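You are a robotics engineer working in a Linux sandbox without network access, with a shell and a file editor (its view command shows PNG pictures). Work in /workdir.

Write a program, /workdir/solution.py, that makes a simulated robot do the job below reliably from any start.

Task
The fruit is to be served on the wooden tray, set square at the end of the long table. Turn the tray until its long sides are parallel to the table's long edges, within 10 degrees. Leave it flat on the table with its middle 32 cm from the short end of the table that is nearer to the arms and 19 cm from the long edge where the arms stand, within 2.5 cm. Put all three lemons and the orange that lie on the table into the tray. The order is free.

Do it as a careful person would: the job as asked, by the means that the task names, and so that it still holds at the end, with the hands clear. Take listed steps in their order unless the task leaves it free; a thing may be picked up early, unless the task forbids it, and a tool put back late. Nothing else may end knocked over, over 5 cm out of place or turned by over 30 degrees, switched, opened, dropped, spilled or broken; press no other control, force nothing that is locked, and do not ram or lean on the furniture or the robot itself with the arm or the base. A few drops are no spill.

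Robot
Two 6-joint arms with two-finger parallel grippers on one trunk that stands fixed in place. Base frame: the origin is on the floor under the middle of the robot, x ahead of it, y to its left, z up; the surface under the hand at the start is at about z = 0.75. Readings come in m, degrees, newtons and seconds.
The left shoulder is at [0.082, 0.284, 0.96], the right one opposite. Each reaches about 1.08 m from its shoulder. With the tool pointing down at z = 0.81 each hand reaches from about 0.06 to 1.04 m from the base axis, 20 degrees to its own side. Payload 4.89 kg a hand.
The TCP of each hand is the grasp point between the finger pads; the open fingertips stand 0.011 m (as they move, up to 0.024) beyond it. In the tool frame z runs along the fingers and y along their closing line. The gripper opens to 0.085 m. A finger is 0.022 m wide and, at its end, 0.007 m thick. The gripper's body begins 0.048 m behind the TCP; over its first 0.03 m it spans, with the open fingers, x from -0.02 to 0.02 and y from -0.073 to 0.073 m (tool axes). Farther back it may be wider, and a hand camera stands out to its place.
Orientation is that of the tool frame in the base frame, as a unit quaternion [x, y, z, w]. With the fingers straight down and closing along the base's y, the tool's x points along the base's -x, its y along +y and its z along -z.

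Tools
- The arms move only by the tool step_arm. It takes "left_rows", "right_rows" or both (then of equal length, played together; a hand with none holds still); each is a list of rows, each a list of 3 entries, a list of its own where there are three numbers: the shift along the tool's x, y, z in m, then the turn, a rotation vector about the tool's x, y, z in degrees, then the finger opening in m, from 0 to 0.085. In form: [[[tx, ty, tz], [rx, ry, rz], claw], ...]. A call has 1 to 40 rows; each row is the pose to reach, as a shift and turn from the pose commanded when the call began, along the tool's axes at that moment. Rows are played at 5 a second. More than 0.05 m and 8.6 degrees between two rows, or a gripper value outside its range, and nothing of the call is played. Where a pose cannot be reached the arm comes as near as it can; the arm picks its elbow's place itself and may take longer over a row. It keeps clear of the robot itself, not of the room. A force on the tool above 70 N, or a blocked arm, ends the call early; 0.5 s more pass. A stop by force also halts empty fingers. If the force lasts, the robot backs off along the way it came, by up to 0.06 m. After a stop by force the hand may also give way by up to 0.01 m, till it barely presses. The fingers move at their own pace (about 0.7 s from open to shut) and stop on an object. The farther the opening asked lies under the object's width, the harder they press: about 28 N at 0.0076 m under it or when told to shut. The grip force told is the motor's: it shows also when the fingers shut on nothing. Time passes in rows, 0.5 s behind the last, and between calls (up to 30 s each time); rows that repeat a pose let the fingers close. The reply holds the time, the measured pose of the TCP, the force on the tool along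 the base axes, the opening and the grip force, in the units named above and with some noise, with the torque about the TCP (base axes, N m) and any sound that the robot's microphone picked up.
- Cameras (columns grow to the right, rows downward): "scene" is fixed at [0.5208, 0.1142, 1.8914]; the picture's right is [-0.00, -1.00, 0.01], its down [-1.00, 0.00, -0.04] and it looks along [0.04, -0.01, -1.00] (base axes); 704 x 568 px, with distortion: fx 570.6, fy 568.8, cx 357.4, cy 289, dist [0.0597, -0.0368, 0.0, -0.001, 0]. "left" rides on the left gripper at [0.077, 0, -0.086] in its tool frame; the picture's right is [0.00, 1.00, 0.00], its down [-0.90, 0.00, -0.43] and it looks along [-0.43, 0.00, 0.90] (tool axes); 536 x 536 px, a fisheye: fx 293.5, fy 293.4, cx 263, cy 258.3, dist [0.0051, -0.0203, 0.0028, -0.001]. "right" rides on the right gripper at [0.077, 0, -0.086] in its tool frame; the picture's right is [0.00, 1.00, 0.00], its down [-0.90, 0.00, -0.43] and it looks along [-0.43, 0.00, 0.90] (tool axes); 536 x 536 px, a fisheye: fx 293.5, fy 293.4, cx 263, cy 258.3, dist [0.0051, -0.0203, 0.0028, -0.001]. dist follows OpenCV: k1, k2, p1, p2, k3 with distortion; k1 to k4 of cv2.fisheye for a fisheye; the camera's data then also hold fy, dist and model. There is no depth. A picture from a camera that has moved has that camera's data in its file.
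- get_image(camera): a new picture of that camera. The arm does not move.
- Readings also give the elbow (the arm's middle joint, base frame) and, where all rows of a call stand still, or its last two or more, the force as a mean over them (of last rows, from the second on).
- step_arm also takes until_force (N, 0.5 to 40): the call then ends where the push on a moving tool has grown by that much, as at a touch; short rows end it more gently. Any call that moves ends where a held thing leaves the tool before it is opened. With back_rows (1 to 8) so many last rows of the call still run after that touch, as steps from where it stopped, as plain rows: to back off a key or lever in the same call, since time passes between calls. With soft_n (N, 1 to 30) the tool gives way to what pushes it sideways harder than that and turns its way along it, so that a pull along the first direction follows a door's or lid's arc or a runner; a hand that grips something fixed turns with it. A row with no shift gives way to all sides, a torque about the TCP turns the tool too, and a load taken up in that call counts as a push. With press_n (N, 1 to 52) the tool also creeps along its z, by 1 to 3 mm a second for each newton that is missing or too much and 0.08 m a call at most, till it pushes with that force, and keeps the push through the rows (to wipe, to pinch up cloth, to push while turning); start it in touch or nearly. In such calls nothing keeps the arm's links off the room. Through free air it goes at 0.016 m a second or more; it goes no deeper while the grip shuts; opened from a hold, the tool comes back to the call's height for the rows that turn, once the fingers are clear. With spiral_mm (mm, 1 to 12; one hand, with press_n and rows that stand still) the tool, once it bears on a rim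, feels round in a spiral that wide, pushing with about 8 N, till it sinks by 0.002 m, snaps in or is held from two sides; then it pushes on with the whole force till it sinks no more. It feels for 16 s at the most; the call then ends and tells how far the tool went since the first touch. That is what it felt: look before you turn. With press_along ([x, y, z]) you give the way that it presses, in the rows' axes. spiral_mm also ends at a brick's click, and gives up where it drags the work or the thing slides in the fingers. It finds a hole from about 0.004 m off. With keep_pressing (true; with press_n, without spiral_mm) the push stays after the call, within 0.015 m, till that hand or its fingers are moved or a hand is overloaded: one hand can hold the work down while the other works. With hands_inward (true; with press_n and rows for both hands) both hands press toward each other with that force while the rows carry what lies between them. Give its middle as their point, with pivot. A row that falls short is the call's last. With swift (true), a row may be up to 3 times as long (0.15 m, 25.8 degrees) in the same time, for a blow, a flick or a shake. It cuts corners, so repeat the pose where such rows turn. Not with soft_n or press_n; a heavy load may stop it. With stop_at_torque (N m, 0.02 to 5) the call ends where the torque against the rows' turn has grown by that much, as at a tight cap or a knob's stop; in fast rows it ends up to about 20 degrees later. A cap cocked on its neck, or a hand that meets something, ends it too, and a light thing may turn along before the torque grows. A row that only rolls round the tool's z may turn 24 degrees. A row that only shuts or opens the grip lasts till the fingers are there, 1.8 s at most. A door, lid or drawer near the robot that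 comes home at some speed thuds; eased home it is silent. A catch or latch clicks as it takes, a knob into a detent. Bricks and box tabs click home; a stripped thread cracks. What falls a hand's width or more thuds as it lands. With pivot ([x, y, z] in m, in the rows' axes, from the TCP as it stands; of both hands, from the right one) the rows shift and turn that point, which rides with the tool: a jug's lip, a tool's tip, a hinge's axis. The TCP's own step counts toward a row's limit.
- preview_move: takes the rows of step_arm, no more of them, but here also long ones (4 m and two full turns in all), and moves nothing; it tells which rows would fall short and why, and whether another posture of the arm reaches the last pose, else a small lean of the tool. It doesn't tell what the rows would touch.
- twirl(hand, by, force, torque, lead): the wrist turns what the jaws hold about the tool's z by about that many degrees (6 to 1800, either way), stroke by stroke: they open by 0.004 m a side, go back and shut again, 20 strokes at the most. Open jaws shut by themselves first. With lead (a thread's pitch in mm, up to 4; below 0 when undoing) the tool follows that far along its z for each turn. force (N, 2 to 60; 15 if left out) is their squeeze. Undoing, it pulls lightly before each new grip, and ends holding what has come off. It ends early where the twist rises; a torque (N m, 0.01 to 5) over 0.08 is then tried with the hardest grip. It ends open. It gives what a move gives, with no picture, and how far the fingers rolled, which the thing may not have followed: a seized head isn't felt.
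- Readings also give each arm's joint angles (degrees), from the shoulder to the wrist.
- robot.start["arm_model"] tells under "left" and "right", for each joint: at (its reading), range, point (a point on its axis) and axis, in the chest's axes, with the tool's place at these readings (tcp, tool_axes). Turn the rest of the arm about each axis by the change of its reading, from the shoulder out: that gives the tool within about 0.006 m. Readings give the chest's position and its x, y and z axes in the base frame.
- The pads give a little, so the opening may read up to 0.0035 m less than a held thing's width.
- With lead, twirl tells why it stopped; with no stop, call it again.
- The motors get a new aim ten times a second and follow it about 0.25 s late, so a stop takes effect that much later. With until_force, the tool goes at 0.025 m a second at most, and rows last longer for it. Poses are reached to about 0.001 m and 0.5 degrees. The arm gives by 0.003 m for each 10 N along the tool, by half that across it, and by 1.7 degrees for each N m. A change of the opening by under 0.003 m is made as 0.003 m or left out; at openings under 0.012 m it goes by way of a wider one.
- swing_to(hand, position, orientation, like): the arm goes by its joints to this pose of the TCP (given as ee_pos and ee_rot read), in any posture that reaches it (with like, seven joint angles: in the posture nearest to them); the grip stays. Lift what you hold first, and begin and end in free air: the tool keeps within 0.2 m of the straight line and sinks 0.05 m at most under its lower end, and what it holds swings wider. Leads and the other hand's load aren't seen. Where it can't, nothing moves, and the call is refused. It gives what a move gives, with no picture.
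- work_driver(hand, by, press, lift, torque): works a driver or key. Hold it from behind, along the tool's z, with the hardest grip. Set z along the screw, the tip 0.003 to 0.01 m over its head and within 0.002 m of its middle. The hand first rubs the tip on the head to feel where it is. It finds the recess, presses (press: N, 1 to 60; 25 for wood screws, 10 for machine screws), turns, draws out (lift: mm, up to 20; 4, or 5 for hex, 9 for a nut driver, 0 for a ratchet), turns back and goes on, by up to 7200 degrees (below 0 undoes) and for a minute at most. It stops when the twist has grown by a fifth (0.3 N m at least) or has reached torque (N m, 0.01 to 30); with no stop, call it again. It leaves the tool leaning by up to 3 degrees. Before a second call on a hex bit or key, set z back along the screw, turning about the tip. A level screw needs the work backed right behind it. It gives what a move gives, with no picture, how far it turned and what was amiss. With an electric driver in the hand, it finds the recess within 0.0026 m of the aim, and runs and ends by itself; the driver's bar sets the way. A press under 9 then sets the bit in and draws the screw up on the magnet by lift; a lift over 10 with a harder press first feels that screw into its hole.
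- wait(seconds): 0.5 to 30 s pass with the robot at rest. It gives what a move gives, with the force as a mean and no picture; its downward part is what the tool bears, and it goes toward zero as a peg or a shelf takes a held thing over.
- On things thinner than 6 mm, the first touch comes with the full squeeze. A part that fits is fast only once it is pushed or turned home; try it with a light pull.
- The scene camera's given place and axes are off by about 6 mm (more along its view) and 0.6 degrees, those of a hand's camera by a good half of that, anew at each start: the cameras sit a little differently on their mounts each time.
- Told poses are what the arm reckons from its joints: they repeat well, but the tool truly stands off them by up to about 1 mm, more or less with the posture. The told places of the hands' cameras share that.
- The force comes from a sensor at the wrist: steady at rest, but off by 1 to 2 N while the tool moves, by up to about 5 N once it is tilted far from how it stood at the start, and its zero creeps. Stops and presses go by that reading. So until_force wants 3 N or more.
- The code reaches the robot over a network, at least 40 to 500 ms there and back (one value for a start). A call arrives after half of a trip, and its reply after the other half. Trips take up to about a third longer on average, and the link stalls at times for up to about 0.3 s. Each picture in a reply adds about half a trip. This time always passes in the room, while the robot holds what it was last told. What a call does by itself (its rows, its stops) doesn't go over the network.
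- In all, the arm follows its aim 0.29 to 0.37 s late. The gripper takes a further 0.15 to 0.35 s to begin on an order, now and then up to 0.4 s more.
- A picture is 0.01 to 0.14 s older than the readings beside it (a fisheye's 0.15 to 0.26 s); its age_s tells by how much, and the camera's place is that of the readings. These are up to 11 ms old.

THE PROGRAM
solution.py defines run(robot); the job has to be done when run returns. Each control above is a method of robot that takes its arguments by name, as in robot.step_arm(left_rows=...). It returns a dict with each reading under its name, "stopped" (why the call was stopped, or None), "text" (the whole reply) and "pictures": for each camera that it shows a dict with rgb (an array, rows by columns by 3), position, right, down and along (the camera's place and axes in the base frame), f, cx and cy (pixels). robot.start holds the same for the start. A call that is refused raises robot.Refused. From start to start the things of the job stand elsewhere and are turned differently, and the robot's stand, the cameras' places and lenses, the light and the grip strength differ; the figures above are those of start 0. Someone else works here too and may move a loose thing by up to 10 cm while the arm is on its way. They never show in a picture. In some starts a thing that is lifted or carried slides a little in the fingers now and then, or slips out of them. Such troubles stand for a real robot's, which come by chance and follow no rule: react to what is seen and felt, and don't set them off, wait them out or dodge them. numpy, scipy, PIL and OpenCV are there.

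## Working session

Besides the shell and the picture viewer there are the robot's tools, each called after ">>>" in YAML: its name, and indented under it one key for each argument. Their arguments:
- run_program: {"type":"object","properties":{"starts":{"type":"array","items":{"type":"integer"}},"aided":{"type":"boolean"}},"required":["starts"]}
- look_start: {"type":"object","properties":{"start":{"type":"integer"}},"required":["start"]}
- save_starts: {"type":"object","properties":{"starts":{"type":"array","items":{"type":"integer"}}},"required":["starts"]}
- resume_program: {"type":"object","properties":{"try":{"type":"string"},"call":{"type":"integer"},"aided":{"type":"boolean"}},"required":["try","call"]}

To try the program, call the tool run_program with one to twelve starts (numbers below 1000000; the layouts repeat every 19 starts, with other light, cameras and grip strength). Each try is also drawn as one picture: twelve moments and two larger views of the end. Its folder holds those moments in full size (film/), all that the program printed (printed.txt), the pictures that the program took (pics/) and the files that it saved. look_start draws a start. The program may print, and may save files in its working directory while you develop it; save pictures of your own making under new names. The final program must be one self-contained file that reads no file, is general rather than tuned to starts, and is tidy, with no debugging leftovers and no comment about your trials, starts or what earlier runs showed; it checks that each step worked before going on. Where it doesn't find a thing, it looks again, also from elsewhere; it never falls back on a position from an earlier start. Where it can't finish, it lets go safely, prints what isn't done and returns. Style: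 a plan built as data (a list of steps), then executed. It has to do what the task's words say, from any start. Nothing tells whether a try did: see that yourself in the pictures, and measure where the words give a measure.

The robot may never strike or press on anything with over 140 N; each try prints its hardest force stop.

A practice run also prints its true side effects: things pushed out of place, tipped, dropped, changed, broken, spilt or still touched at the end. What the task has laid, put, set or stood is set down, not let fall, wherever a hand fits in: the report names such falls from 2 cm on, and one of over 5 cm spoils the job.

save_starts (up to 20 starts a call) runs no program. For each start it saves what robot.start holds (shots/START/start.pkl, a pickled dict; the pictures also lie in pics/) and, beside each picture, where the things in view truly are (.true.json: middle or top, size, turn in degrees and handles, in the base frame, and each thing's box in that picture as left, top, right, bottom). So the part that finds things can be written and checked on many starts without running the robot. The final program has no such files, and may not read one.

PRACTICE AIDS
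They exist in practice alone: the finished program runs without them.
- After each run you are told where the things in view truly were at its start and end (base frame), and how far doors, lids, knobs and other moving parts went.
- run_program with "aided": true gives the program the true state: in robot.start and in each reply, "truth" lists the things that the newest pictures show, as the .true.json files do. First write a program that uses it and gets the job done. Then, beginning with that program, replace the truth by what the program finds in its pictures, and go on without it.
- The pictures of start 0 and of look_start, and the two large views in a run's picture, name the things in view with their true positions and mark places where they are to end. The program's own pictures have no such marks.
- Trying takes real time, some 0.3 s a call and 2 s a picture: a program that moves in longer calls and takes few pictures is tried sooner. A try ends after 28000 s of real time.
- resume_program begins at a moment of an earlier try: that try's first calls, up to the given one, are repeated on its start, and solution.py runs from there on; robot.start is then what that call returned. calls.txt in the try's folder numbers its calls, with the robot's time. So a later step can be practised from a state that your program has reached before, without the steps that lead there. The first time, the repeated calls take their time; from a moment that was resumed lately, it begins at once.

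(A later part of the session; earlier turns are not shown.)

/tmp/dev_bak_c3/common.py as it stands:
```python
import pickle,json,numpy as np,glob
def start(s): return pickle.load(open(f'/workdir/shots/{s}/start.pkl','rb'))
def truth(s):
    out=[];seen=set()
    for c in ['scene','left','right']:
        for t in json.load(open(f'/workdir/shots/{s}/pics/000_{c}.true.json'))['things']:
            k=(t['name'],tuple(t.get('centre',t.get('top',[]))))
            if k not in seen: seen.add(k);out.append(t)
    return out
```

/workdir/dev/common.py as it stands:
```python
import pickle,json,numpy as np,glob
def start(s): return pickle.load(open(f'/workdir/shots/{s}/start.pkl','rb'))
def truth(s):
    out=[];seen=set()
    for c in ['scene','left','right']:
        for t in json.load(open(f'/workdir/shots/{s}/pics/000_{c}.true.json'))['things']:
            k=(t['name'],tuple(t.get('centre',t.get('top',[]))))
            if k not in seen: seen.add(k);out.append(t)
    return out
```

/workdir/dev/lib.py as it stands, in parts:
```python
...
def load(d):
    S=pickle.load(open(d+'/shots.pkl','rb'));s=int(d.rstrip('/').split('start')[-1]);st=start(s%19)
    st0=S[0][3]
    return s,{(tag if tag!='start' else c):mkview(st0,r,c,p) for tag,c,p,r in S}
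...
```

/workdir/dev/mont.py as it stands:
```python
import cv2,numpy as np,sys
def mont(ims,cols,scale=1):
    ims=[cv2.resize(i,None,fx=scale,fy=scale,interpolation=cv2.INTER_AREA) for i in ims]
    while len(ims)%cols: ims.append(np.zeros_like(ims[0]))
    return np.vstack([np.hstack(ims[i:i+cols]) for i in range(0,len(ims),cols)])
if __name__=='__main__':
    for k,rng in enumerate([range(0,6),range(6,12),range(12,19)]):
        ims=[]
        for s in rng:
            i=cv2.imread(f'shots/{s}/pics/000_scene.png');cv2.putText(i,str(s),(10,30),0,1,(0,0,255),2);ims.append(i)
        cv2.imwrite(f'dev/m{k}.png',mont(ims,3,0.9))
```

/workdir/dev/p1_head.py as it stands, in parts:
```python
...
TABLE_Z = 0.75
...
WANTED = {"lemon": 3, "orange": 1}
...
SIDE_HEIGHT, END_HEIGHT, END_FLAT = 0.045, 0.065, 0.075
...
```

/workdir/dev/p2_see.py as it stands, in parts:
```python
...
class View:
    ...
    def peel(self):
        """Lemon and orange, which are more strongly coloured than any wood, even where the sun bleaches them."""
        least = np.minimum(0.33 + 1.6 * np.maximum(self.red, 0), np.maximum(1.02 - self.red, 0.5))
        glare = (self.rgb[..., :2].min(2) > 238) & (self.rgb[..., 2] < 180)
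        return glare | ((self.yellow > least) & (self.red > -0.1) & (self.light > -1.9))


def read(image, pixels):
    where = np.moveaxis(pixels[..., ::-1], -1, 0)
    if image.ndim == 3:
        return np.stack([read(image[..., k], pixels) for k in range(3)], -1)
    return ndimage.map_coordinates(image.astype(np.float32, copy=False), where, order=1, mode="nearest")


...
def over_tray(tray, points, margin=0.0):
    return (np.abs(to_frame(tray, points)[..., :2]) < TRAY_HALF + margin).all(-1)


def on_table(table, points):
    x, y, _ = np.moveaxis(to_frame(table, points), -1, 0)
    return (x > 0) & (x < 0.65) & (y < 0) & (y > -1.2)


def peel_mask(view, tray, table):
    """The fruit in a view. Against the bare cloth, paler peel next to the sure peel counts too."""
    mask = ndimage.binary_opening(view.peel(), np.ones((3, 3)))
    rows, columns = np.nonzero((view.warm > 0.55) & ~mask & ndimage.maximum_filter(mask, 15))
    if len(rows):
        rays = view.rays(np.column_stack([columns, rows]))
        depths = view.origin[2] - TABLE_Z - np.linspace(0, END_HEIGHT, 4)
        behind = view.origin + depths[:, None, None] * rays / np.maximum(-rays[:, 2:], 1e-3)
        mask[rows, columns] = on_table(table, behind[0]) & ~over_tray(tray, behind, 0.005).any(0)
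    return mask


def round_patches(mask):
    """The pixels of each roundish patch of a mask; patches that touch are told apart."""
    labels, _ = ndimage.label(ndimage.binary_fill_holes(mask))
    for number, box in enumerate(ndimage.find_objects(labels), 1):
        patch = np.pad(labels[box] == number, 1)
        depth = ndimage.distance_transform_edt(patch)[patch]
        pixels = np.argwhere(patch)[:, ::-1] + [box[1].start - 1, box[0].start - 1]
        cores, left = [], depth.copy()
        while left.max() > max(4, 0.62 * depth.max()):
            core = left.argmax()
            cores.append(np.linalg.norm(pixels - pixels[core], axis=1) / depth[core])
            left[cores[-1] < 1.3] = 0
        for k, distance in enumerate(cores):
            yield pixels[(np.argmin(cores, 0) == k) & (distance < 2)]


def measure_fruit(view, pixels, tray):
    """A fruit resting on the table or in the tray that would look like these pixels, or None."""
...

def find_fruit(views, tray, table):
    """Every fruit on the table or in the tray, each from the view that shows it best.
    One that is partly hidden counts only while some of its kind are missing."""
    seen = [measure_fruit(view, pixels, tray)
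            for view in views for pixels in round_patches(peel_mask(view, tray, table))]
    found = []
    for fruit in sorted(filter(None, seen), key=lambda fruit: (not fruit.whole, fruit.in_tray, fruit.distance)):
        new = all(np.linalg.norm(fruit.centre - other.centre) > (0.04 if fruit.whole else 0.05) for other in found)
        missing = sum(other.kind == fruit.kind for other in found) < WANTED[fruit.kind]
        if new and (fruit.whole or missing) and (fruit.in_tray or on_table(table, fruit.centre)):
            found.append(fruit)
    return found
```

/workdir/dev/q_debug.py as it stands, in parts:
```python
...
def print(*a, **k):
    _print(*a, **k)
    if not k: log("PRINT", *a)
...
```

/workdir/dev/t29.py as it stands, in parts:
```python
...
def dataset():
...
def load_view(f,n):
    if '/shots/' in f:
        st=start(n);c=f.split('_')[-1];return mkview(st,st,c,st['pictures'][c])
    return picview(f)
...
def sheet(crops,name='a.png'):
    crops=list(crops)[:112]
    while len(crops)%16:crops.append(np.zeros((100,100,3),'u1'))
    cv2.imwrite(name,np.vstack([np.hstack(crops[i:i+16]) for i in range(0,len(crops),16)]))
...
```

```bash
cd /workdir; cat dev/t29.py; cat dev/build.sh; cat runs/018_start104/printed.txt; cat runs/018_start104/calls.txt | head -150
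```

```text
from lib import *
import re,ast,os
def fruits(n):
    tt,tb,T=true_frames(n)
    return tt,tb,[(t['name'],np.array(t['centre']),t['size'][1]/2) for t in T if t['name'] in WANTED]
def dataset():
    D=[]
    for d in sorted(glob.glob('/workdir/shots/*')):
        n=int(d.split('/')[-1]);tt,tb,F=fruits(n)
        for c in CAMERAS: D.append((f'{d}/pics/000_{c}',n,tt,tb,F,'start'))
    for d in sorted(glob.glob('/workdir/runs/01[3489]_*')+glob.glob('/workdir/runs/02*')):
        n=int(d.split('start')[-1]);tt,tb,F=fruits(n);goal=np.array([tb[0]+.181,tb[1]-.3,-.07])
        fs=[f[:-4] for f in sorted(glob.glob(d+'/pics/*.png'))][3:];num=[int(f.split('/')[-1][:3]) for f in fs]
        k=[i for i in range(len(fs)-2) if [f.split('_')[-1] for f in fs[i:i+3]]==['scene','left','right'] and num[i+2]-num[i]==2][0]
        for f in fs[:k]: D.append((f,n,tt,tb,F,'survey'))
        for f in fs[k+3:k+6]: D.append((f,n,goal,tb,F,'survey'))
        close=[i for i in range(k+6,len(fs)-1) if fs[i+1].endswith('scene') and num[i+1]==num[i]+1][:4]
        for i in close:
            v=picview(fs[i]);aim=v.origin+v.axes[2]*.21
            D.append((fs[i],n,goal,tb,[min(F,key=lambda f:np.linalg.norm(f[1]-aim))],'close'))
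        E=None
        if os.path.exists(d+'/log.txt'):
            l=[l for l in open(d+'/log.txt') if l.split()[1]=='look'][-1]
            E=[('lemon' if k=='l' else 'orange',np.array([*p,.786 if k=='l' else .793]),.026 if k=='l' else .0345) for k,p,_ in ast.literal_eval(l[l.index('[('):])];last=fs[-3:]
        if n==104:E=[('lemon',np.array([.785,.292,.784]),.025),('lemon',np.array([.665,.301,.785]),.025),('lemon',np.array([.715,.175,.787]),.028),('orange',np.array([.768,.087,.793]),.0345)];last=fs[-7:]
        if E:
            for f in last:D.append((f,n,goal,tb,E,'tray'))
    return D
def load_view(f,n):
    if '/shots/' in f:
        st=start(n);c=f.split('_')[-1];return mkview(st,st,c,st['pictures'][c])
    return picview(f)
def one(item):
    f,n,tray,table,F,tag=item;v=load_view(f,n);m=peel_mask(v,tray,table)
    M=[x for x in (measure_fruit(v,px,tray) for px in round_patches(m)) if x and (x.in_tray or on_table(table,x.centre))]
    out=[];used=set()
    for kind,c,r in F:
        rim=c+1.3*r*np.array([[1,0,0],[-1,0,0],[0,1,0],[0,-1,0],[0,0,1]])
        near=[i for i,x in enumerate(M) if np.linalg.norm(x.centre[:2]-c[:2])<.035];used|=set(near)
        if not(v.project(rim)[1].all() and v.open_to(rim).all()) or unit(c-v.origin)[2]>-.45:continue
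        p=v.project(c[None])[0][0];R=v.focal[0]*r/np.linalg.norm(c-v.origin)
        x=min((M[i] for i in near),key=lambda x:np.linalg.norm(x.centre-c),default=None)
        s=int(R*2)+2;im=np.pad(v.picture['rgb'][...,::-1],((s,s),(s,s),(0,0)));mm=np.pad(m,s);a,b=int(p[1]),int(p[0])
        crop=cv2.resize(im[a:a+2*s,b:b+2*s],(100,100));mm=cv2.resize(mm[a:a+2*s,b:b+2*s].astype('u1'),(100,100))>0
        crop[mm&~ndimage.binary_erosion(mm)]=(255,0,0)
        cv2.putText(crop,f"{n} {f.split('/')[-1][:5]}",(0,10),0,.38,(0,0,255))
        out.append(dict(f=f,tag=tag,cam=v.camera,kind=kind,x=x,err=x and np.linalg.norm(x.centre[:2]-c[:2]),dr=x and x.radius-r,crop=crop,bright=float(np.percentile(v.picture['rgb'][max(a-int(R*.6),0):a+int(R*.6)+1,max(b-int(R*.6),0):b+int(R*.6)+1,0],80))))
    false=[(f,x) for i,x in enumerate(M) if i not in used and tag!='close']
    return out,false
def sheet(crops,name='a.png'):
    crops=list(crops)[:112]
    while len(crops)%16:crops.append(np.zeros((100,100,3),'u1'))
    cv2.imwrite(name,np.vstack([np.hstack(crops[i:i+16]) for i in range(0,len(crops),16)]))
if __name__=='__main__':
    from multiprocessing import Pool
    with Pool(2) as p:RR=p.map(one,dataset(),16)
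    R=sum((r[0] for r in RR),[]);FA=sum((r[1] for r in RR),[])
    for tag in('start','survey','close','tray'):
        a=[r for r in R if r['tag']==tag];w=[r for r in a if r['x'] and r['x'].whole]
        print(tag,len(a),'none',sum(r['x'] is None for r in a),'whole',len(w),'wrong kind',sum(bool(r['x']) and r['x'].kind!=r['kind'] for r in a),'err',np.round(np.percentile([r['err']*1000 for r in w],[50,95,100]),1),'dr',np.round(np.percentile([r['dr']*1000 for r in w],[0,5,50,95,100]),1))
    print('false',len(FA),'whole',[(f[-26:],x.kind,x.centre.round(2).tolist()) for f,x in FA if x.whole])
    sheet(r['crop'] for r in sorted((r for r in R if not(r['x'] and r['x'].whole and r['x'].kind==r['kind'])),key=lambda r:-r['bright']))
cd /workdir/dev
if [ "$1" = final ]; then cat p[0-9]_*.py | grep -v '# DBG$' > ../solution.py; else cat p[0-9]_*.py q_debug.py > ../solution.py; fi
python -m py_compile ../solution.py && wc -l ../solution.py
Not done: 1 of 3 lemons not in the tray.
1 1.6 s wait
2 2.9 s step_arm
3 5.6 s step_arm
4 8.2 s step_arm
5 8.2 s get_image
6 12.5 s step_arm
7 12.6 s get_image
8 16.5 s step_arm
9 16.6 s get_image
10 19.2 s step_arm
11 19.2 s get_image
12 23.7 s step_arm
13 27.4 s step_arm
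14 27.5 s get_image
15 30.1 s step_arm
16 30.1 s get_image
17 33.1 s step_arm
18 33.2 s get_image
19 37.0 s step_arm
20 40.9 s step_arm
21 41.0 s get_image
22 47.3 s step_arm
23 47.4 s get_image
24 51.4 s step_arm
25 51.4 s get_image
26 54.6 s step_arm
27 54.6 s get_image
28 57.5 s step_arm
29 60.9 s step_arm
30 65.4 s step_arm
31 65.5 s get_image
32 65.6 s get_image
33 65.7 s get_image
34 70.6 s step_arm
35 72.6 s step_arm
36 76.7 s step_arm
37 78.7 s step_arm
38 80.2 s step_arm
39 81.3 s step_arm
40 83.2 s step_arm
41 85.6 s step_arm
42 87.9 s step_arm
43 89.5 s wait
44 90.8 s step_arm
45 95.2 s step_arm
46 98.9 s step_arm
47 99.0 s get_image
48 103.0 s step_arm
49 103.0 s get_image
50 106.6 s step_arm
51 106.7 s get_image
52 112.3 s step_arm
53 112.3 s get_image
54 112.4 s get_image
55 118.7 s step_arm
56 120.4 s step_arm
57 122.0 s step_arm
58 123.7 s step_arm
59 125.2 s step_arm
60 127.2 s step_arm
61 128.9 s step_arm
62 136.3 s step_arm
63 138.6 s step_arm
64 140.6 s step_arm
65 143.1 s step_arm
66 144.7 s step_arm
67 148.2 s step_arm
68 151.6 s step_arm
69 151.6 s get_image
70 151.7 s get_image
71 154.7 s step_arm
72 160.0 s step_arm
73 161.7 s step_arm
74 163.5 s step_arm
75 165.2 s step_arm
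76 166.9 s step_arm
77 168.7 s step_arm
78 170.4 s step_arm
79 178.8 s step_arm
80 181.4 s step_arm
81 183.3 s step_arm
82 185.9 s step_arm
83 187.2 s step_arm
84 192.7 s step_arm
85 198.5 s step_arm
86 198.5 s get_image
87 198.6 s get_image
88 205.0 s step_arm
89 206.7 s step_arm
90 208.5 s step_arm
91 210.2 s step_arm
92 212.0 s step_arm
93 213.7 s step_arm
94 219.2 s step_arm
95 224.6 s step_arm
96 227.4 s step_arm
97 229.3 s step_arm
98 231.9 s step_arm
99 233.6 s step_arm
100 237.9 s step_arm
101 237.9 s get_image
102 238.0 s get_image
103 243.9 s step_arm
104 246.0 s step_arm
105 247.8 s step_arm
106 249.5 s step_arm
107 255.3 s step_arm
108 258.2 s step_arm
109 260.6 s step_arm
110 263.1 s step_arm
111 264.4 s step_arm
112 266.0 s wait
113 267.3 s step_arm
114 268.7 s step_arm
115 272.4 s step_arm
116 272.5 s get_image
117 276.5 s step_arm
118 276.5 s get_image
119 280.1 s step_arm
120 280.1 s get_image
121 284.4 s step_arm
122 284.4 s get_image
123 287.2 s step_arm
124 287.2 s get_image
125 290.4 s step_arm
126 290.4 s get_image
127 294.4 s step_arm
128 298.3 s step_arm
129 298.4 s get_image
130 300.2 s wait
131 301.5 s step_arm
132 305.4 s step_arm
```

```bash
cd /workdir/dev; cat lib.py | head -60; time python t29.py
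```

```text
import sys,glob,pickle,json,time
sys.path.insert(0,'/workdir/dev')
from common import start,truth
from mont import mont
for f in sorted(glob.glob('/workdir/dev/p[0-9]_*.py')): exec(compile(open(f).read(),f,'exec'))
def mkview(st,reading,c,pic):
    B=np.vstack([Arm(st,h).body(read_pose(reading,h),reading[h+'_finger_gap']) for h in HANDS])
    return View(c,pic,B)
def true_frames(s):
    T=truth(s%19);te=[t for t in T if t['name']=='table end'][0]['top']
    return np.array([te[0]+.047,te[1]+.16,np.radians(-17)]),np.array([te[0]-.15,te[1]+.375,0]),T
def load(d):
    S=pickle.load(open(d+'/shots.pkl','rb'));s=int(d.rstrip('/').split('start')[-1]);st=start(s%19)
    st0=S[0][3]
    return s,{(tag if tag!='start' else c):mkview(st0,r,c,p) for tag,c,p,r in S}
def fitted(n):
    s,V=load(f'/workdir/runs/004_start{n}');tt,tb,T=true_frames(s)
    t=search_tray([V[c] for c in CAMERAS])
    g=Gauge();g.set_table(search_table([V[c] for c in ['scene','left','right','L1','L2']],t));g.fit(list(V.values()),t)
    return V,g,np.array([tb[0]-.54,tb[1]-.575,0]),T
def plot(xy,c,lim,scale=400,size=4,extra=None):
    (x0,x1),(y0,y1)=lim;im=np.full((int((y1-y0)*scale),int((x1-x0)*scale),3),255,'u1')
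    f=lambda p:(int((p[0]-x0)*scale),int((y1-p[1])*scale))
    for g in np.arange(np.ceil(x0*10),x1*10)/10:cv2.line(im,f((g,y0)),f((g,y1)),(220,)*3);cv2.putText(im,f'{g:.1f}',f((g,y0+.005)),0,.3,(0,0,0))
    for g in np.arange(np.ceil(y0*10),y1*10)/10:cv2.line(im,f((x0,g)),f((x1,g)),(220,)*3);cv2.putText(im,f'{g:.1f}',f((x0,g)),0,.3,(0,0,0))
    if len(xy):
      col=cv2.applyColorMap((np.clip(c,0,1)*255).astype('u1')[:,None],cv2.COLORMAP_TURBO)[:,0]
      for p,k in zip(xy,col):
        a,b=f(p);im[max(b-size//2,0):max(b+size//2+1,0),max(a-size//2,0):max(a+size//2+1,0)]=k
    if extra is not None:
        for p in extra:cv2.circle(im,f(p),0,(0,0,0))
    return im
def picview(path):
    p=json.load(open(path+'.json'));p['rgb']=cv2.imread(path+'.png')[...,::-1].copy();c=path.split('_')[-1]
    B=np.zeros((0,4))
    if c!='scene':
        C=np.array([p['right'],p['down'],p['along']]).T;K=np.array([[0,1,0],[-.902,0,-.431],[-.431,0,.902]]).T
        A=C@K.T;pos=np.array(p['position'])-A@[.077,0,-.087];hb=hand_balls(.085);B=np.c_[pos+hb[:,:3]@A.T,hb[:,3]]
    return View(c,p,B)
def log(*a): print(*a)
def survey_views(d):
    """scene, 3+ over tray, 4 around, fitted"""
    fs=sorted(glob.glob(d+'/pics/*.png'));fs=[f[:-4] for f in fs if '/000_' not in f]
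    k=[i for i,f in enumerate(fs) if f.endswith('right')][0]
    views=[picview(f) for f in fs[:k]];around=[picview(f) for f in fs[k:k+4]]
    g=Gauge();g.fit(views,search_tray(views));t=search_table(views,g.tray);tr=g.tray
    g=Gauge();g.set_table(t);g.fit(views+around,tr)
    return views,around,g
class _R: pass
def offline_job(d):
    n=int(d.split('start')[-1]);views,around,g=survey_views(d)
    r=_R();r.start=dict(start(n%19));j=Job(r);j.gauge=g
    for h in HANDS: r.start[h+'_ee_pos']=PARKED[h][:3]
    table,tray=g.table,g.tray
    vase,glass=find_vase(around,table),find_glass([views[0]]+around[2:],table)
    j.room=Room(table,tray,find_fruit(views+around,tray,table),[p for p in(vase,glass) if p],Leaves([views[0]]+around,vase),find_chair(views+around,table,tray))
    return j,views,around
start 729 none 4 whole 684 wrong kind 0 err [ 7.1 18.2 28.9] dr [-3.9 -1.3 -0.1  1.1  2.7]
survey 1389 none 94 whole 1210 wrong kind 0 err [ 6.3 16.7 25. ] dr [-3.6 -1.5 -0.2  1.   2.1]
close 120 none 0 whole 120 wrong kind 0 err [ 4.8  9.6 15.5] dr [-1.8 -1.3 -0.3  0.9  1.6]
tray 257 none 3 whole 236 wrong kind 1 err [ 4.2 13.3 27. ] dr [-1.3 -0.6  1.1  4.3  6. ]
false 11 whole []
real	0m26.101s
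user	0m47.464s
sys	0m1.709s
```

View /workdir/dev/a.png

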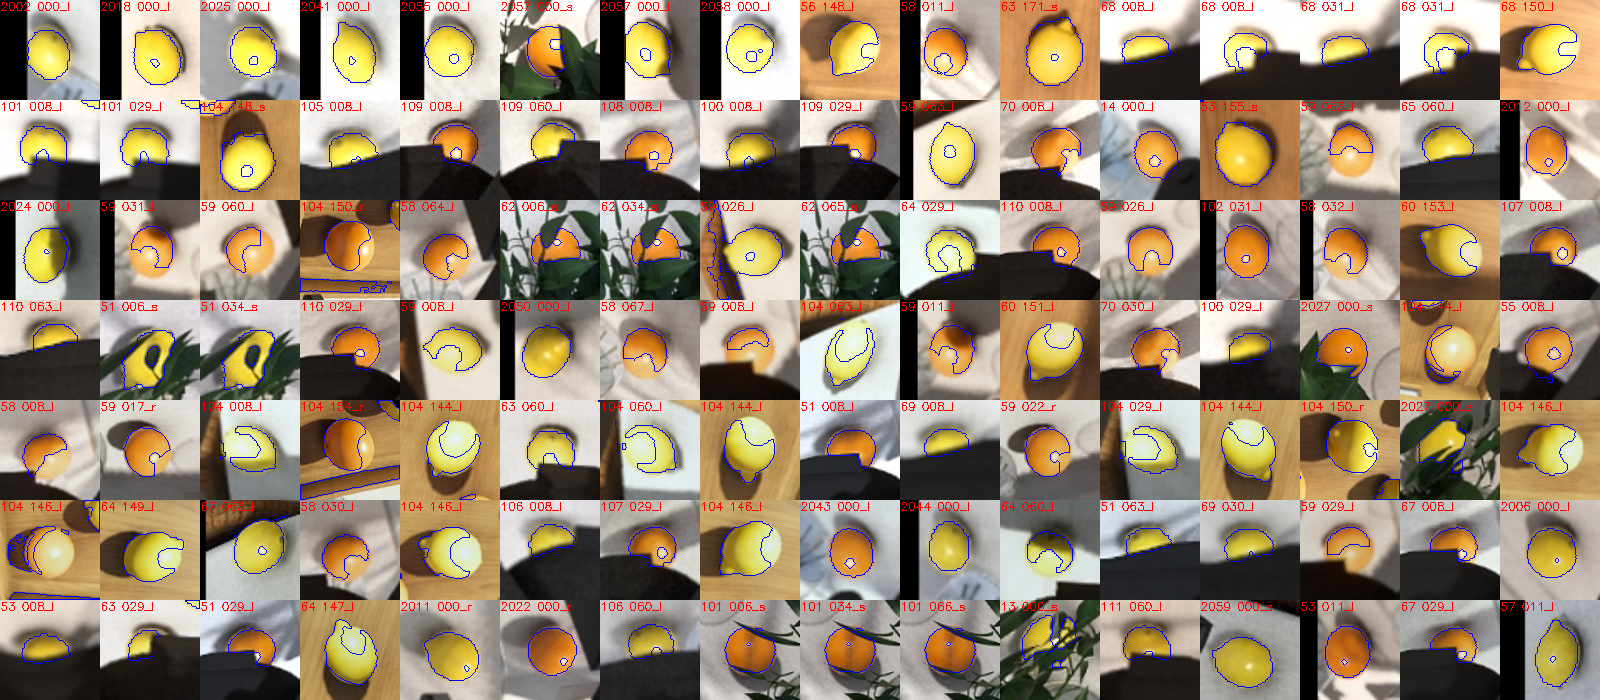

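```bash
cd /workdir; ls runs/018_start104 runs/018_start104/film; cat shots/0/pics/000_scene.true.json | python -c "
import json,sys
T=json.load(sys.stdin)
T=T if isinstance(T,list) else T.get('things',T)
for t in T: print(t)
"; ls dev
```

```text
runs/018_start104:
calls.txt
film
film.png
pics
printed.txt
solution.py

runs/018_start104/film:
00_0s.png
01_24s.png
02_47s.png
03_65s.png
04_83s.png
05_107s.png
06_119s.png
07_152s.png
08_179s.png
09_225s.png
10_255s.png
11_305s.png
{'name': 'wooden tray', 'centre': [0.737, 0.36, 0.783], 'size': [0.46, 0.31, 0.062], 'yaw': -107.0, 'tilt': 0, 'foot_top_z': [0.75, 0.815], 'handles': [[0.802, 0.574, 0.809], [0.671, 0.145, 0.806]], 'box': [77, 86, 361, 312]}
{'name': 'table end', 'top': [0.69, 0.2, 0.75], 'size': [0.5, 0.24], 'yaw': -90.0}
{'name': 'lemon', 'centre': [0.816, -0.216, 0.775], 'size': [0.066, 0.05, 0.05], 'yaw': -50.0, 'tilt': 0, 'foot_top_z': [0.75, 0.8], 'box': [504, 148, 533, 176]}
{'name': 'tray', 'top': [0.737, 0.36, 0.761], 'size': [0.428, 0.278], 'yaw': -107.0}
{'name': 'lemon', 'centre': [0.652, -0.036, 0.776], 'size': [0.069, 0.052, 0.052], 'yaw': 176.0, 'tilt': 0, 'foot_top_z': [0.75, 0.802], 'box': [415, 225, 442, 262]}
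{'name': 'lemon', 'centre': [0.62, -0.234, 0.778], 'size': [0.072, 0.056, 0.056], 'yaw': -90.0, 'tilt': 0, 'foot_top_z': [0.75, 0.806], 'box': [510, 245, 550, 275]}
{'name': 'orange', 'centre': [0.897, -0.089, 0.784], 'size': [0.069, 0.069, 0.069], 'yaw': -123.0, 'tilt': 3, 'foot_top_z': [0.748, 0.821], 'box': [437, 99, 473, 137]}
{'name': 'tied ruscus bunch', 'centre': [0.942, -0.196, 1.038], 'size': [0.426, 0.366, 0.56], 'yaw': -90.0, 'tilt': 0, 'foot_top_z': [0.758, 1.319], 'box': [449, -4, 717, 157]}
{'name': 'sketched canvas', 'centre': [0.781, -0.467, 0.891], 'size': [0.143, 0.014, 0.188], 'yaw': -94.0, 'tilt': 21, 'foot_top_z': [0.801, 0.981], 'box': [648, 119, 711, 152]}
{'name': 'table easel', 'centre': [0.774, -0.462, 0.855], 'size': [0.172, 0.077, 0.208], 'yaw': -94.0, 'tilt': 0, 'foot_top_z': [0.751, 0.959]}
{'name': 'easel back leg', 'centre': [0.816, -0.465, 0.85], 'handles': [[0.83, -0.466, 0.792]], 'moves': 'turns', 'axis': [-0.06, -1.0, 0.0], 'pivot': [0.801, -0.464, 0.937], 'now': 26.0, 'shut_open': [0.0, 26.0]}
{'name': 'glass vase', 'centre': [0.911, -0.213, 0.842], 'size': [0.119, 0.116, 0.184], 'yaw': -90.0, 'tilt': 0, 'foot_top_z': [0.75, 0.934], 'box': [487, 76, 570, 143]}
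{'name': 'linen placemat', 'centre': [0.725, -0.502, 0.751], 'corners': [[0.839, -0.661, 0.751], [0.837, -0.341, 0.751], [0.611, -0.343, 0.751], [0.613, -0.663, 0.751]], 'top_z': 0.751, 'own_corners': [[0.611, -0.343, 0.751], [0.613, -0.663, 0.751], [0.839, -0.661, 0.751], [0.837, -0.341, 0.751]], 'lies_open': 1.0, 'box': [579, 151, 666, 265]}
{'name': 'half burnt candle', 'centre': [0.935, -0.522, 0.892], 'size': [0.065, 0.065, 0.061], 'yaw': -70.0, 'tilt': 0, 'foot_top_z': [0.862, 0.923], 'box': [688, 49, 720, 97]}
a.png
base.py
build.sh
cases.py
common.py
geo.py
lib.py
m0.png
m1.png
m2.png
m_left.png
m_right.png
mont.py
p1_head.py
p2_see.py
p3_arm.py
p4_room.py
p5_job.py
plant.npz
q_debug.py
r_test.py
sumlog.py
t1.py
t10.py
t11.py
t12.py
t13.py
t14.py
t15.py
t16.py
t17.py
t18.py
t19.py
t2.py
t20.py
t21.py
t22.py
t23.py
t24.py
t25.py
t26.py
t27.py
t28.py
t29.py
t3.py
t4.py
t5.py
t6.py
t7.py
t8.py
t9.py
test.sh
things.pkl
views.py
```

View /workdir/start0/pics/000_scene.png

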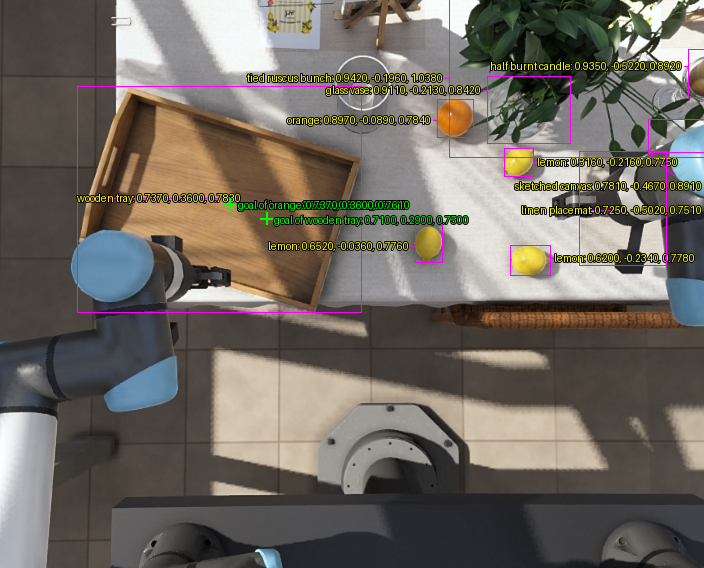

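```bash
cd /workdir; python -c "
import cv2
im=cv2.imread('runs/018_start104/film.png')
c=im[760:960,190:470]
cv2.imwrite('dev/m0.png',cv2.resize(c,None,fx=4,fy=4,interpolation=cv2.INTER_CUBIC))
"; python - <<'E'
import json
T=json.load(open('/workdir/shots/9/pics/000_scene.true.json'))
T=T if isinstance(T,list) else T.get('things',T)
print([t for t in T if t['name']=='table end'])
E
```

```text
[{'name': 'table end', 'top': [0.69, 0.15, 0.75], 'size': [0.5, 0.24], 'yaw': -90.0}]
```

View /workdir/dev/m0.png

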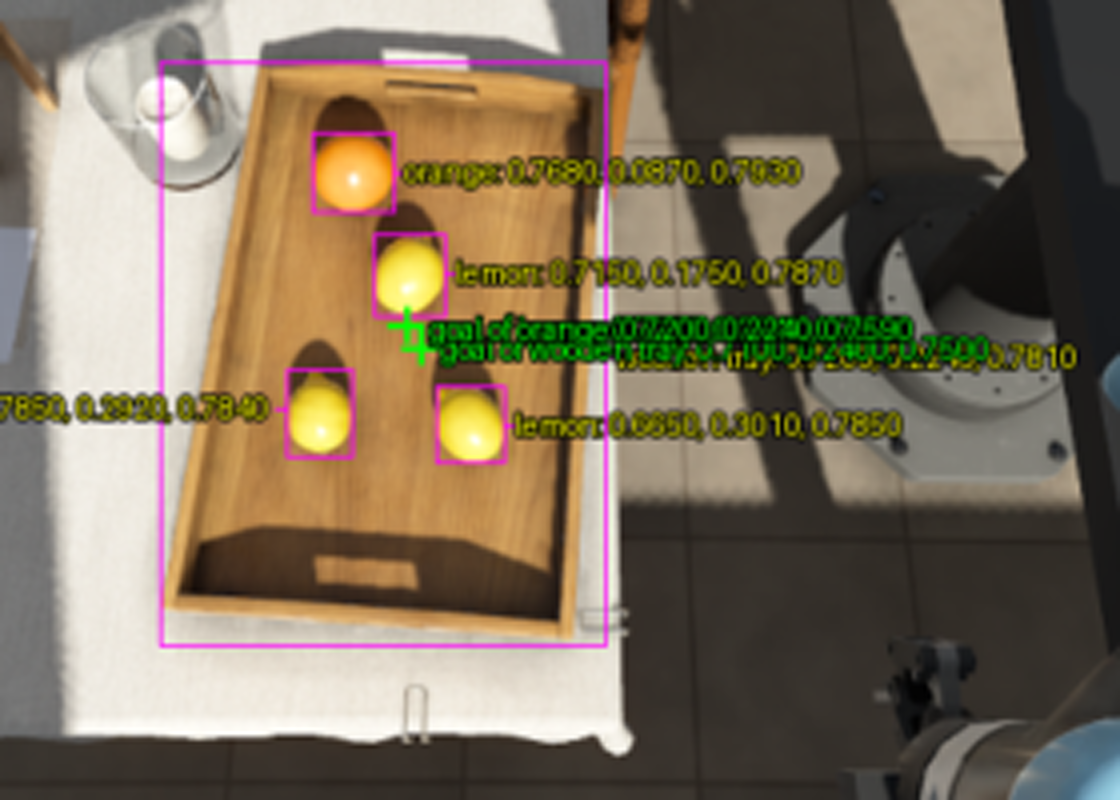

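```bash
cd /workdir/dev; grep -n "def peel_mask" p*.py; cp p2_see.py /tmp/p2_v1.py; python - <<'E'
s=open('p2_see.py').read()
old=s[s.index('def peel_mask'):s.index('def round_patches')]
new='''def peel_mask(view, tray, table):
    """The fruit in a view. Paler peel counts too: next to the sure peel against the bare cloth,
    and where a highlight bites into a patch."""
    mask = ndimage.binary_opening(view.peel(), np.ones((3, 3)))
    rows, columns = np.nonzero((view.warm > 0.55) & ~mask & ndimage.maximum_filter(mask, 15))
    if len(rows):
        rays = view.rays(np.column_stack([columns, rows]))
        depths = view.origin[2] - TABLE_Z - np.linspace(0, END_HEIGHT, 4)
        behind = view.origin + depths[:, None, None] * rays / np.maximum(-rays[:, 2:], 1e-3)
        mask[rows, columns] = on_table(table, behind[0]) & ~over_tray(tray, behind, 0.005).any(0)
    labels, _ = ndimage.label(mask)
    for number, box in enumerate(ndimage.find_objects(labels), 1):
        patch, light = labels[box] == number, view.light[box]
        hull = cv2.fillConvexPoly(np.zeros(patch.shape, np.uint8), cv2.convexHull(np.argwhere(patch)[:, ::-1]), 1)
        mask[box] |= (hull > 0) & (light > np.percentile(light[patch], 75)) & (view.warm[box] > 0.12)
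    return mask


'''
s=s.replace(old,new)
old=s[s.index('def find_fruit'):]
old=old[:old.index('    return found')]
new='''def find_fruit(views, tray, table):
    """Every fruit on the table or in the tray, each from the view that shows it best, if most views agree
    on its kind. One that is partly hidden counts only while some of its kind are missing."""
    seen = list(filter(None, (measure_fruit(view, pixels, tray)
                              for view in views for pixels in round_patches(peel_mask(view, tray, table)))))
    found = []
    for fruit in sorted(seen, key=lambda fruit: (not fruit.whole, fruit.in_tray, fruit.distance)):
        votes = [other.kind == fruit.kind for other in seen if np.linalg.norm(fruit.centre - other.centre) < 0.03]
        new = all(np.linalg.norm(fruit.centre - other.centre) > (0.04 if fruit.whole else 0.05) for other in found)
        missing = sum(other.kind == fruit.kind for other in found) < WANTED[fruit.kind]
        placed = fruit.in_tray or on_table(table, fruit.centre)
        if new and placed and np.mean(votes) >= 0.5 and (fruit.whole or missing):
            found.append(fruit)
'''
s=s.replace(old,new)
open('p2_see.py','w').write(s)
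E
python t29.py
```

```text
p2_see.py:295:def peel_mask(view, tray, table):
start 729 none 4 whole 683 wrong kind 0 err [ 7.1 18.3 28.9] dr [-3.4 -1.2  0.   1.2  2.8]
survey 1389 none 73 whole 1218 wrong kind 2 err [ 6.4 16.6 25. ] dr [-3.6 -1.4 -0.1  1.1  2.6]
close 120 none 0 whole 120 wrong kind 0 err [ 4.6  9.6 15.4] dr [-1.7 -1.3 -0.2  1.   1.8]
tray 257 none 1 whole 247 wrong kind 1 err [ 4.2 13.2 27. ] dr [-1.3 -0.7  1.   4.3  6. ]
false 6 whole []
```

View /workdir/dev/a.png

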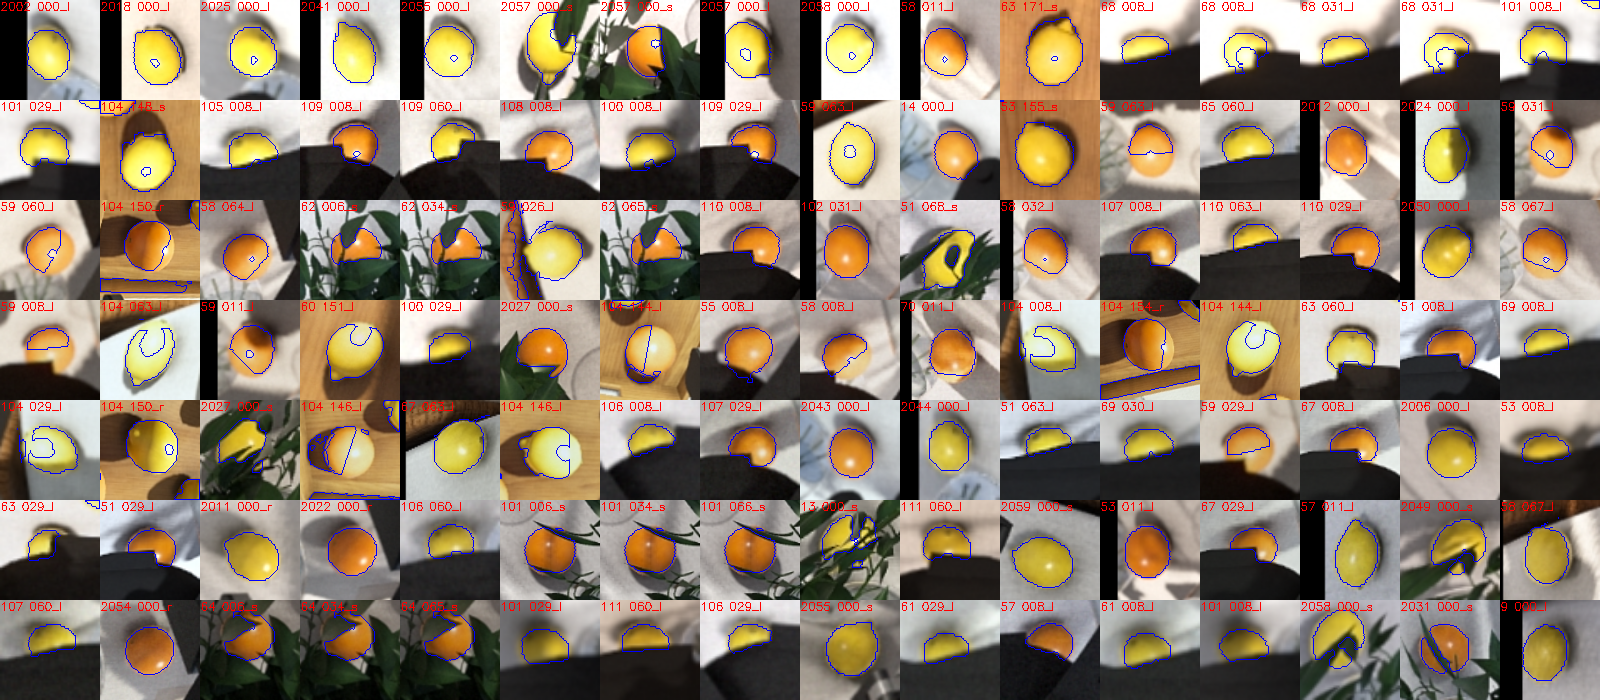

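```bash
cd /workdir/dev; cat > t30.py <<'E'
from t29 import *
from multiprocessing import Pool
def multi(group):
    key,items=group
    V=[load_view(f,n) for f,n,*_ in items];_,n,tray,table,F,tag=items[0]
    M=find_fruit(V,tray,table)
    ok=len(M)==4 and all(any(x.kind==k and np.linalg.norm(x.centre[:2]-c[:2])<.03 for x in M) for k,c,r in F)
    return key,ok,sum(x.whole for x in M),[(x.kind,x.centre.round(2).tolist(),x.whole) for x in M]
if __name__=='__main__':
    D=dataset();G={}
    for it in D:
        if it[5] in('survey','tray'):G.setdefault((it[1],it[5],round(it[2][2],2)),[]).append(it)
    with Pool(2) as p:
        R=p.map(multi,list(G.items()));RR=p.map(one,[d for d in D if d[5]!='start'],16)
    print(len(R),'ok',sum(r[1] for r in R),'all whole',sum(r[2]==4 for r in R))
    for r in R:
        if not r[1] or r[0][0]==104:print(r)
    W=[r for rr in RR for r in rr[0] if r['x'] and r['x'].kind!=r['kind']]
    for r in W:print(r['f'],r['kind'],r['x'])
    sheet(r['crop'] for r in W)
E
python t30.py
```

```text
85 ok 85 all whole 81
((104, 'survey', np.float64(-0.3)), True, 4, [('lemon', [0.58, -0.11, 0.78], True), ('lemon', [0.61, -0.29, 0.78], True), ('lemon', [0.8, -0.27, 0.78], True), ('orange', [0.89, -0.14, 0.78], True)])
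((104, 'survey', np.float64(-0.07)), True, 4, [('lemon', [0.58, -0.11, 0.77], True), ('orange', [0.9, -0.14, 0.78], True), ('lemon', [0.62, -0.28, 0.78], True), ('lemon', [0.81, -0.26, 0.77], True)])
((104, 'tray', np.float64(-0.07)), True, 3, [('lemon', [0.67, 0.3, 0.78], True), ('orange', [0.77, 0.09, 0.8], True), ('lemon', [0.78, 0.29, 0.79], True), ('lemon', [0.72, 0.18, 0.79], False)])
/workdir/runs/014_start59/pics/008_left orange Fruit(kind='lemon', centre=array([ 0.95044588, -0.181895  ,  0.76682497]), radius=0.021, heading=np.float64(6.1086523819801535), in_tray=False, whole=False, distance=np.float64(1.262364215622281))
/workdir/runs/014_start59/pics/029_left orange Fruit(kind='lemon', centre=array([ 0.9422773 , -0.18449582,  0.77016525]), radius=0.021, heading=np.float64(0.4363323129985824), in_tray=False, whole=False, distance=np.float64(1.2745896526763665))
/workdir/runs/018_start104/pics/150_right lemon Fruit(kind='orange', centre=array([0.70759007, 0.17093372, 0.79018269]), radius=0.03018268726790689, heading=np.float64(0.0), in_tray=True, whole=True, distance=np.float64(0.5862495684468959))
```

```bash
cd /workdir; sh dev/build.sh final; diff /tmp/solution_v1.py solution.py; awk 'length>120' solution.py; grep -n "DBG\|truth\|open(" solution.py
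```

```text
1185 ../solution.py
358c358,359
<     """The fruit in a view. Against the bare cloth, paler peel next to the sure peel counts too."""
---
>     """The fruit in a view. Paler peel counts too: next to the sure peel against the bare cloth,
>     and where a highlight bites into a patch."""
365a367,371
>     labels, _ = ndimage.label(mask)
>     for number, box in enumerate(ndimage.find_objects(labels), 1):
>         patch, light = labels[box] == number, view.light[box]
>         hull = cv2.fillConvexPoly(np.zeros(patch.shape, np.uint8), cv2.convexHull(np.argwhere(patch)[:, ::-1]), 1)
>         mask[box] |= (hull > 0) & (light > np.percentile(light[patch], 75)) & (view.warm[box] > 0.12)
426,429c432,435
<     """Every fruit on the table or in the tray, each from the view that shows it best.
<     One that is partly hidden counts only while some of its kind are missing."""
<     seen = [measure_fruit(view, pixels, tray)
<             for view in views for pixels in round_patches(peel_mask(view, tray, table))]
---
>     """Every fruit on the table or in the tray, each from the view that shows it best, if most views agree
>     on its kind. One that is partly hidden counts only while some of its kind are missing."""
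>     seen = list(filter(None, (measure_fruit(view, pixels, tray)
>                               for view in views for pixels in round_patches(peel_mask(view, tray, table)))))
431c437,438
<     for fruit in sorted(filter(None, seen), key=lambda fruit: (not fruit.whole, fruit.in_tray, fruit.distance)):
---
>     for fruit in sorted(seen, key=lambda fruit: (not fruit.whole, fruit.in_tray, fruit.distance)):
>         votes = [other.kind == fruit.kind for other in seen if np.linalg.norm(fruit.centre - other.centre) < 0.03]
434c441,442
<         if new and (fruit.whole or missing) and (fruit.in_tray or on_table(table, fruit.centre)):
---
>         placed = fruit.in_tray or on_table(table, fruit.centre)
>         if new and placed and np.mean(votes) >= 0.5 and (fruit.whole or missing):
```

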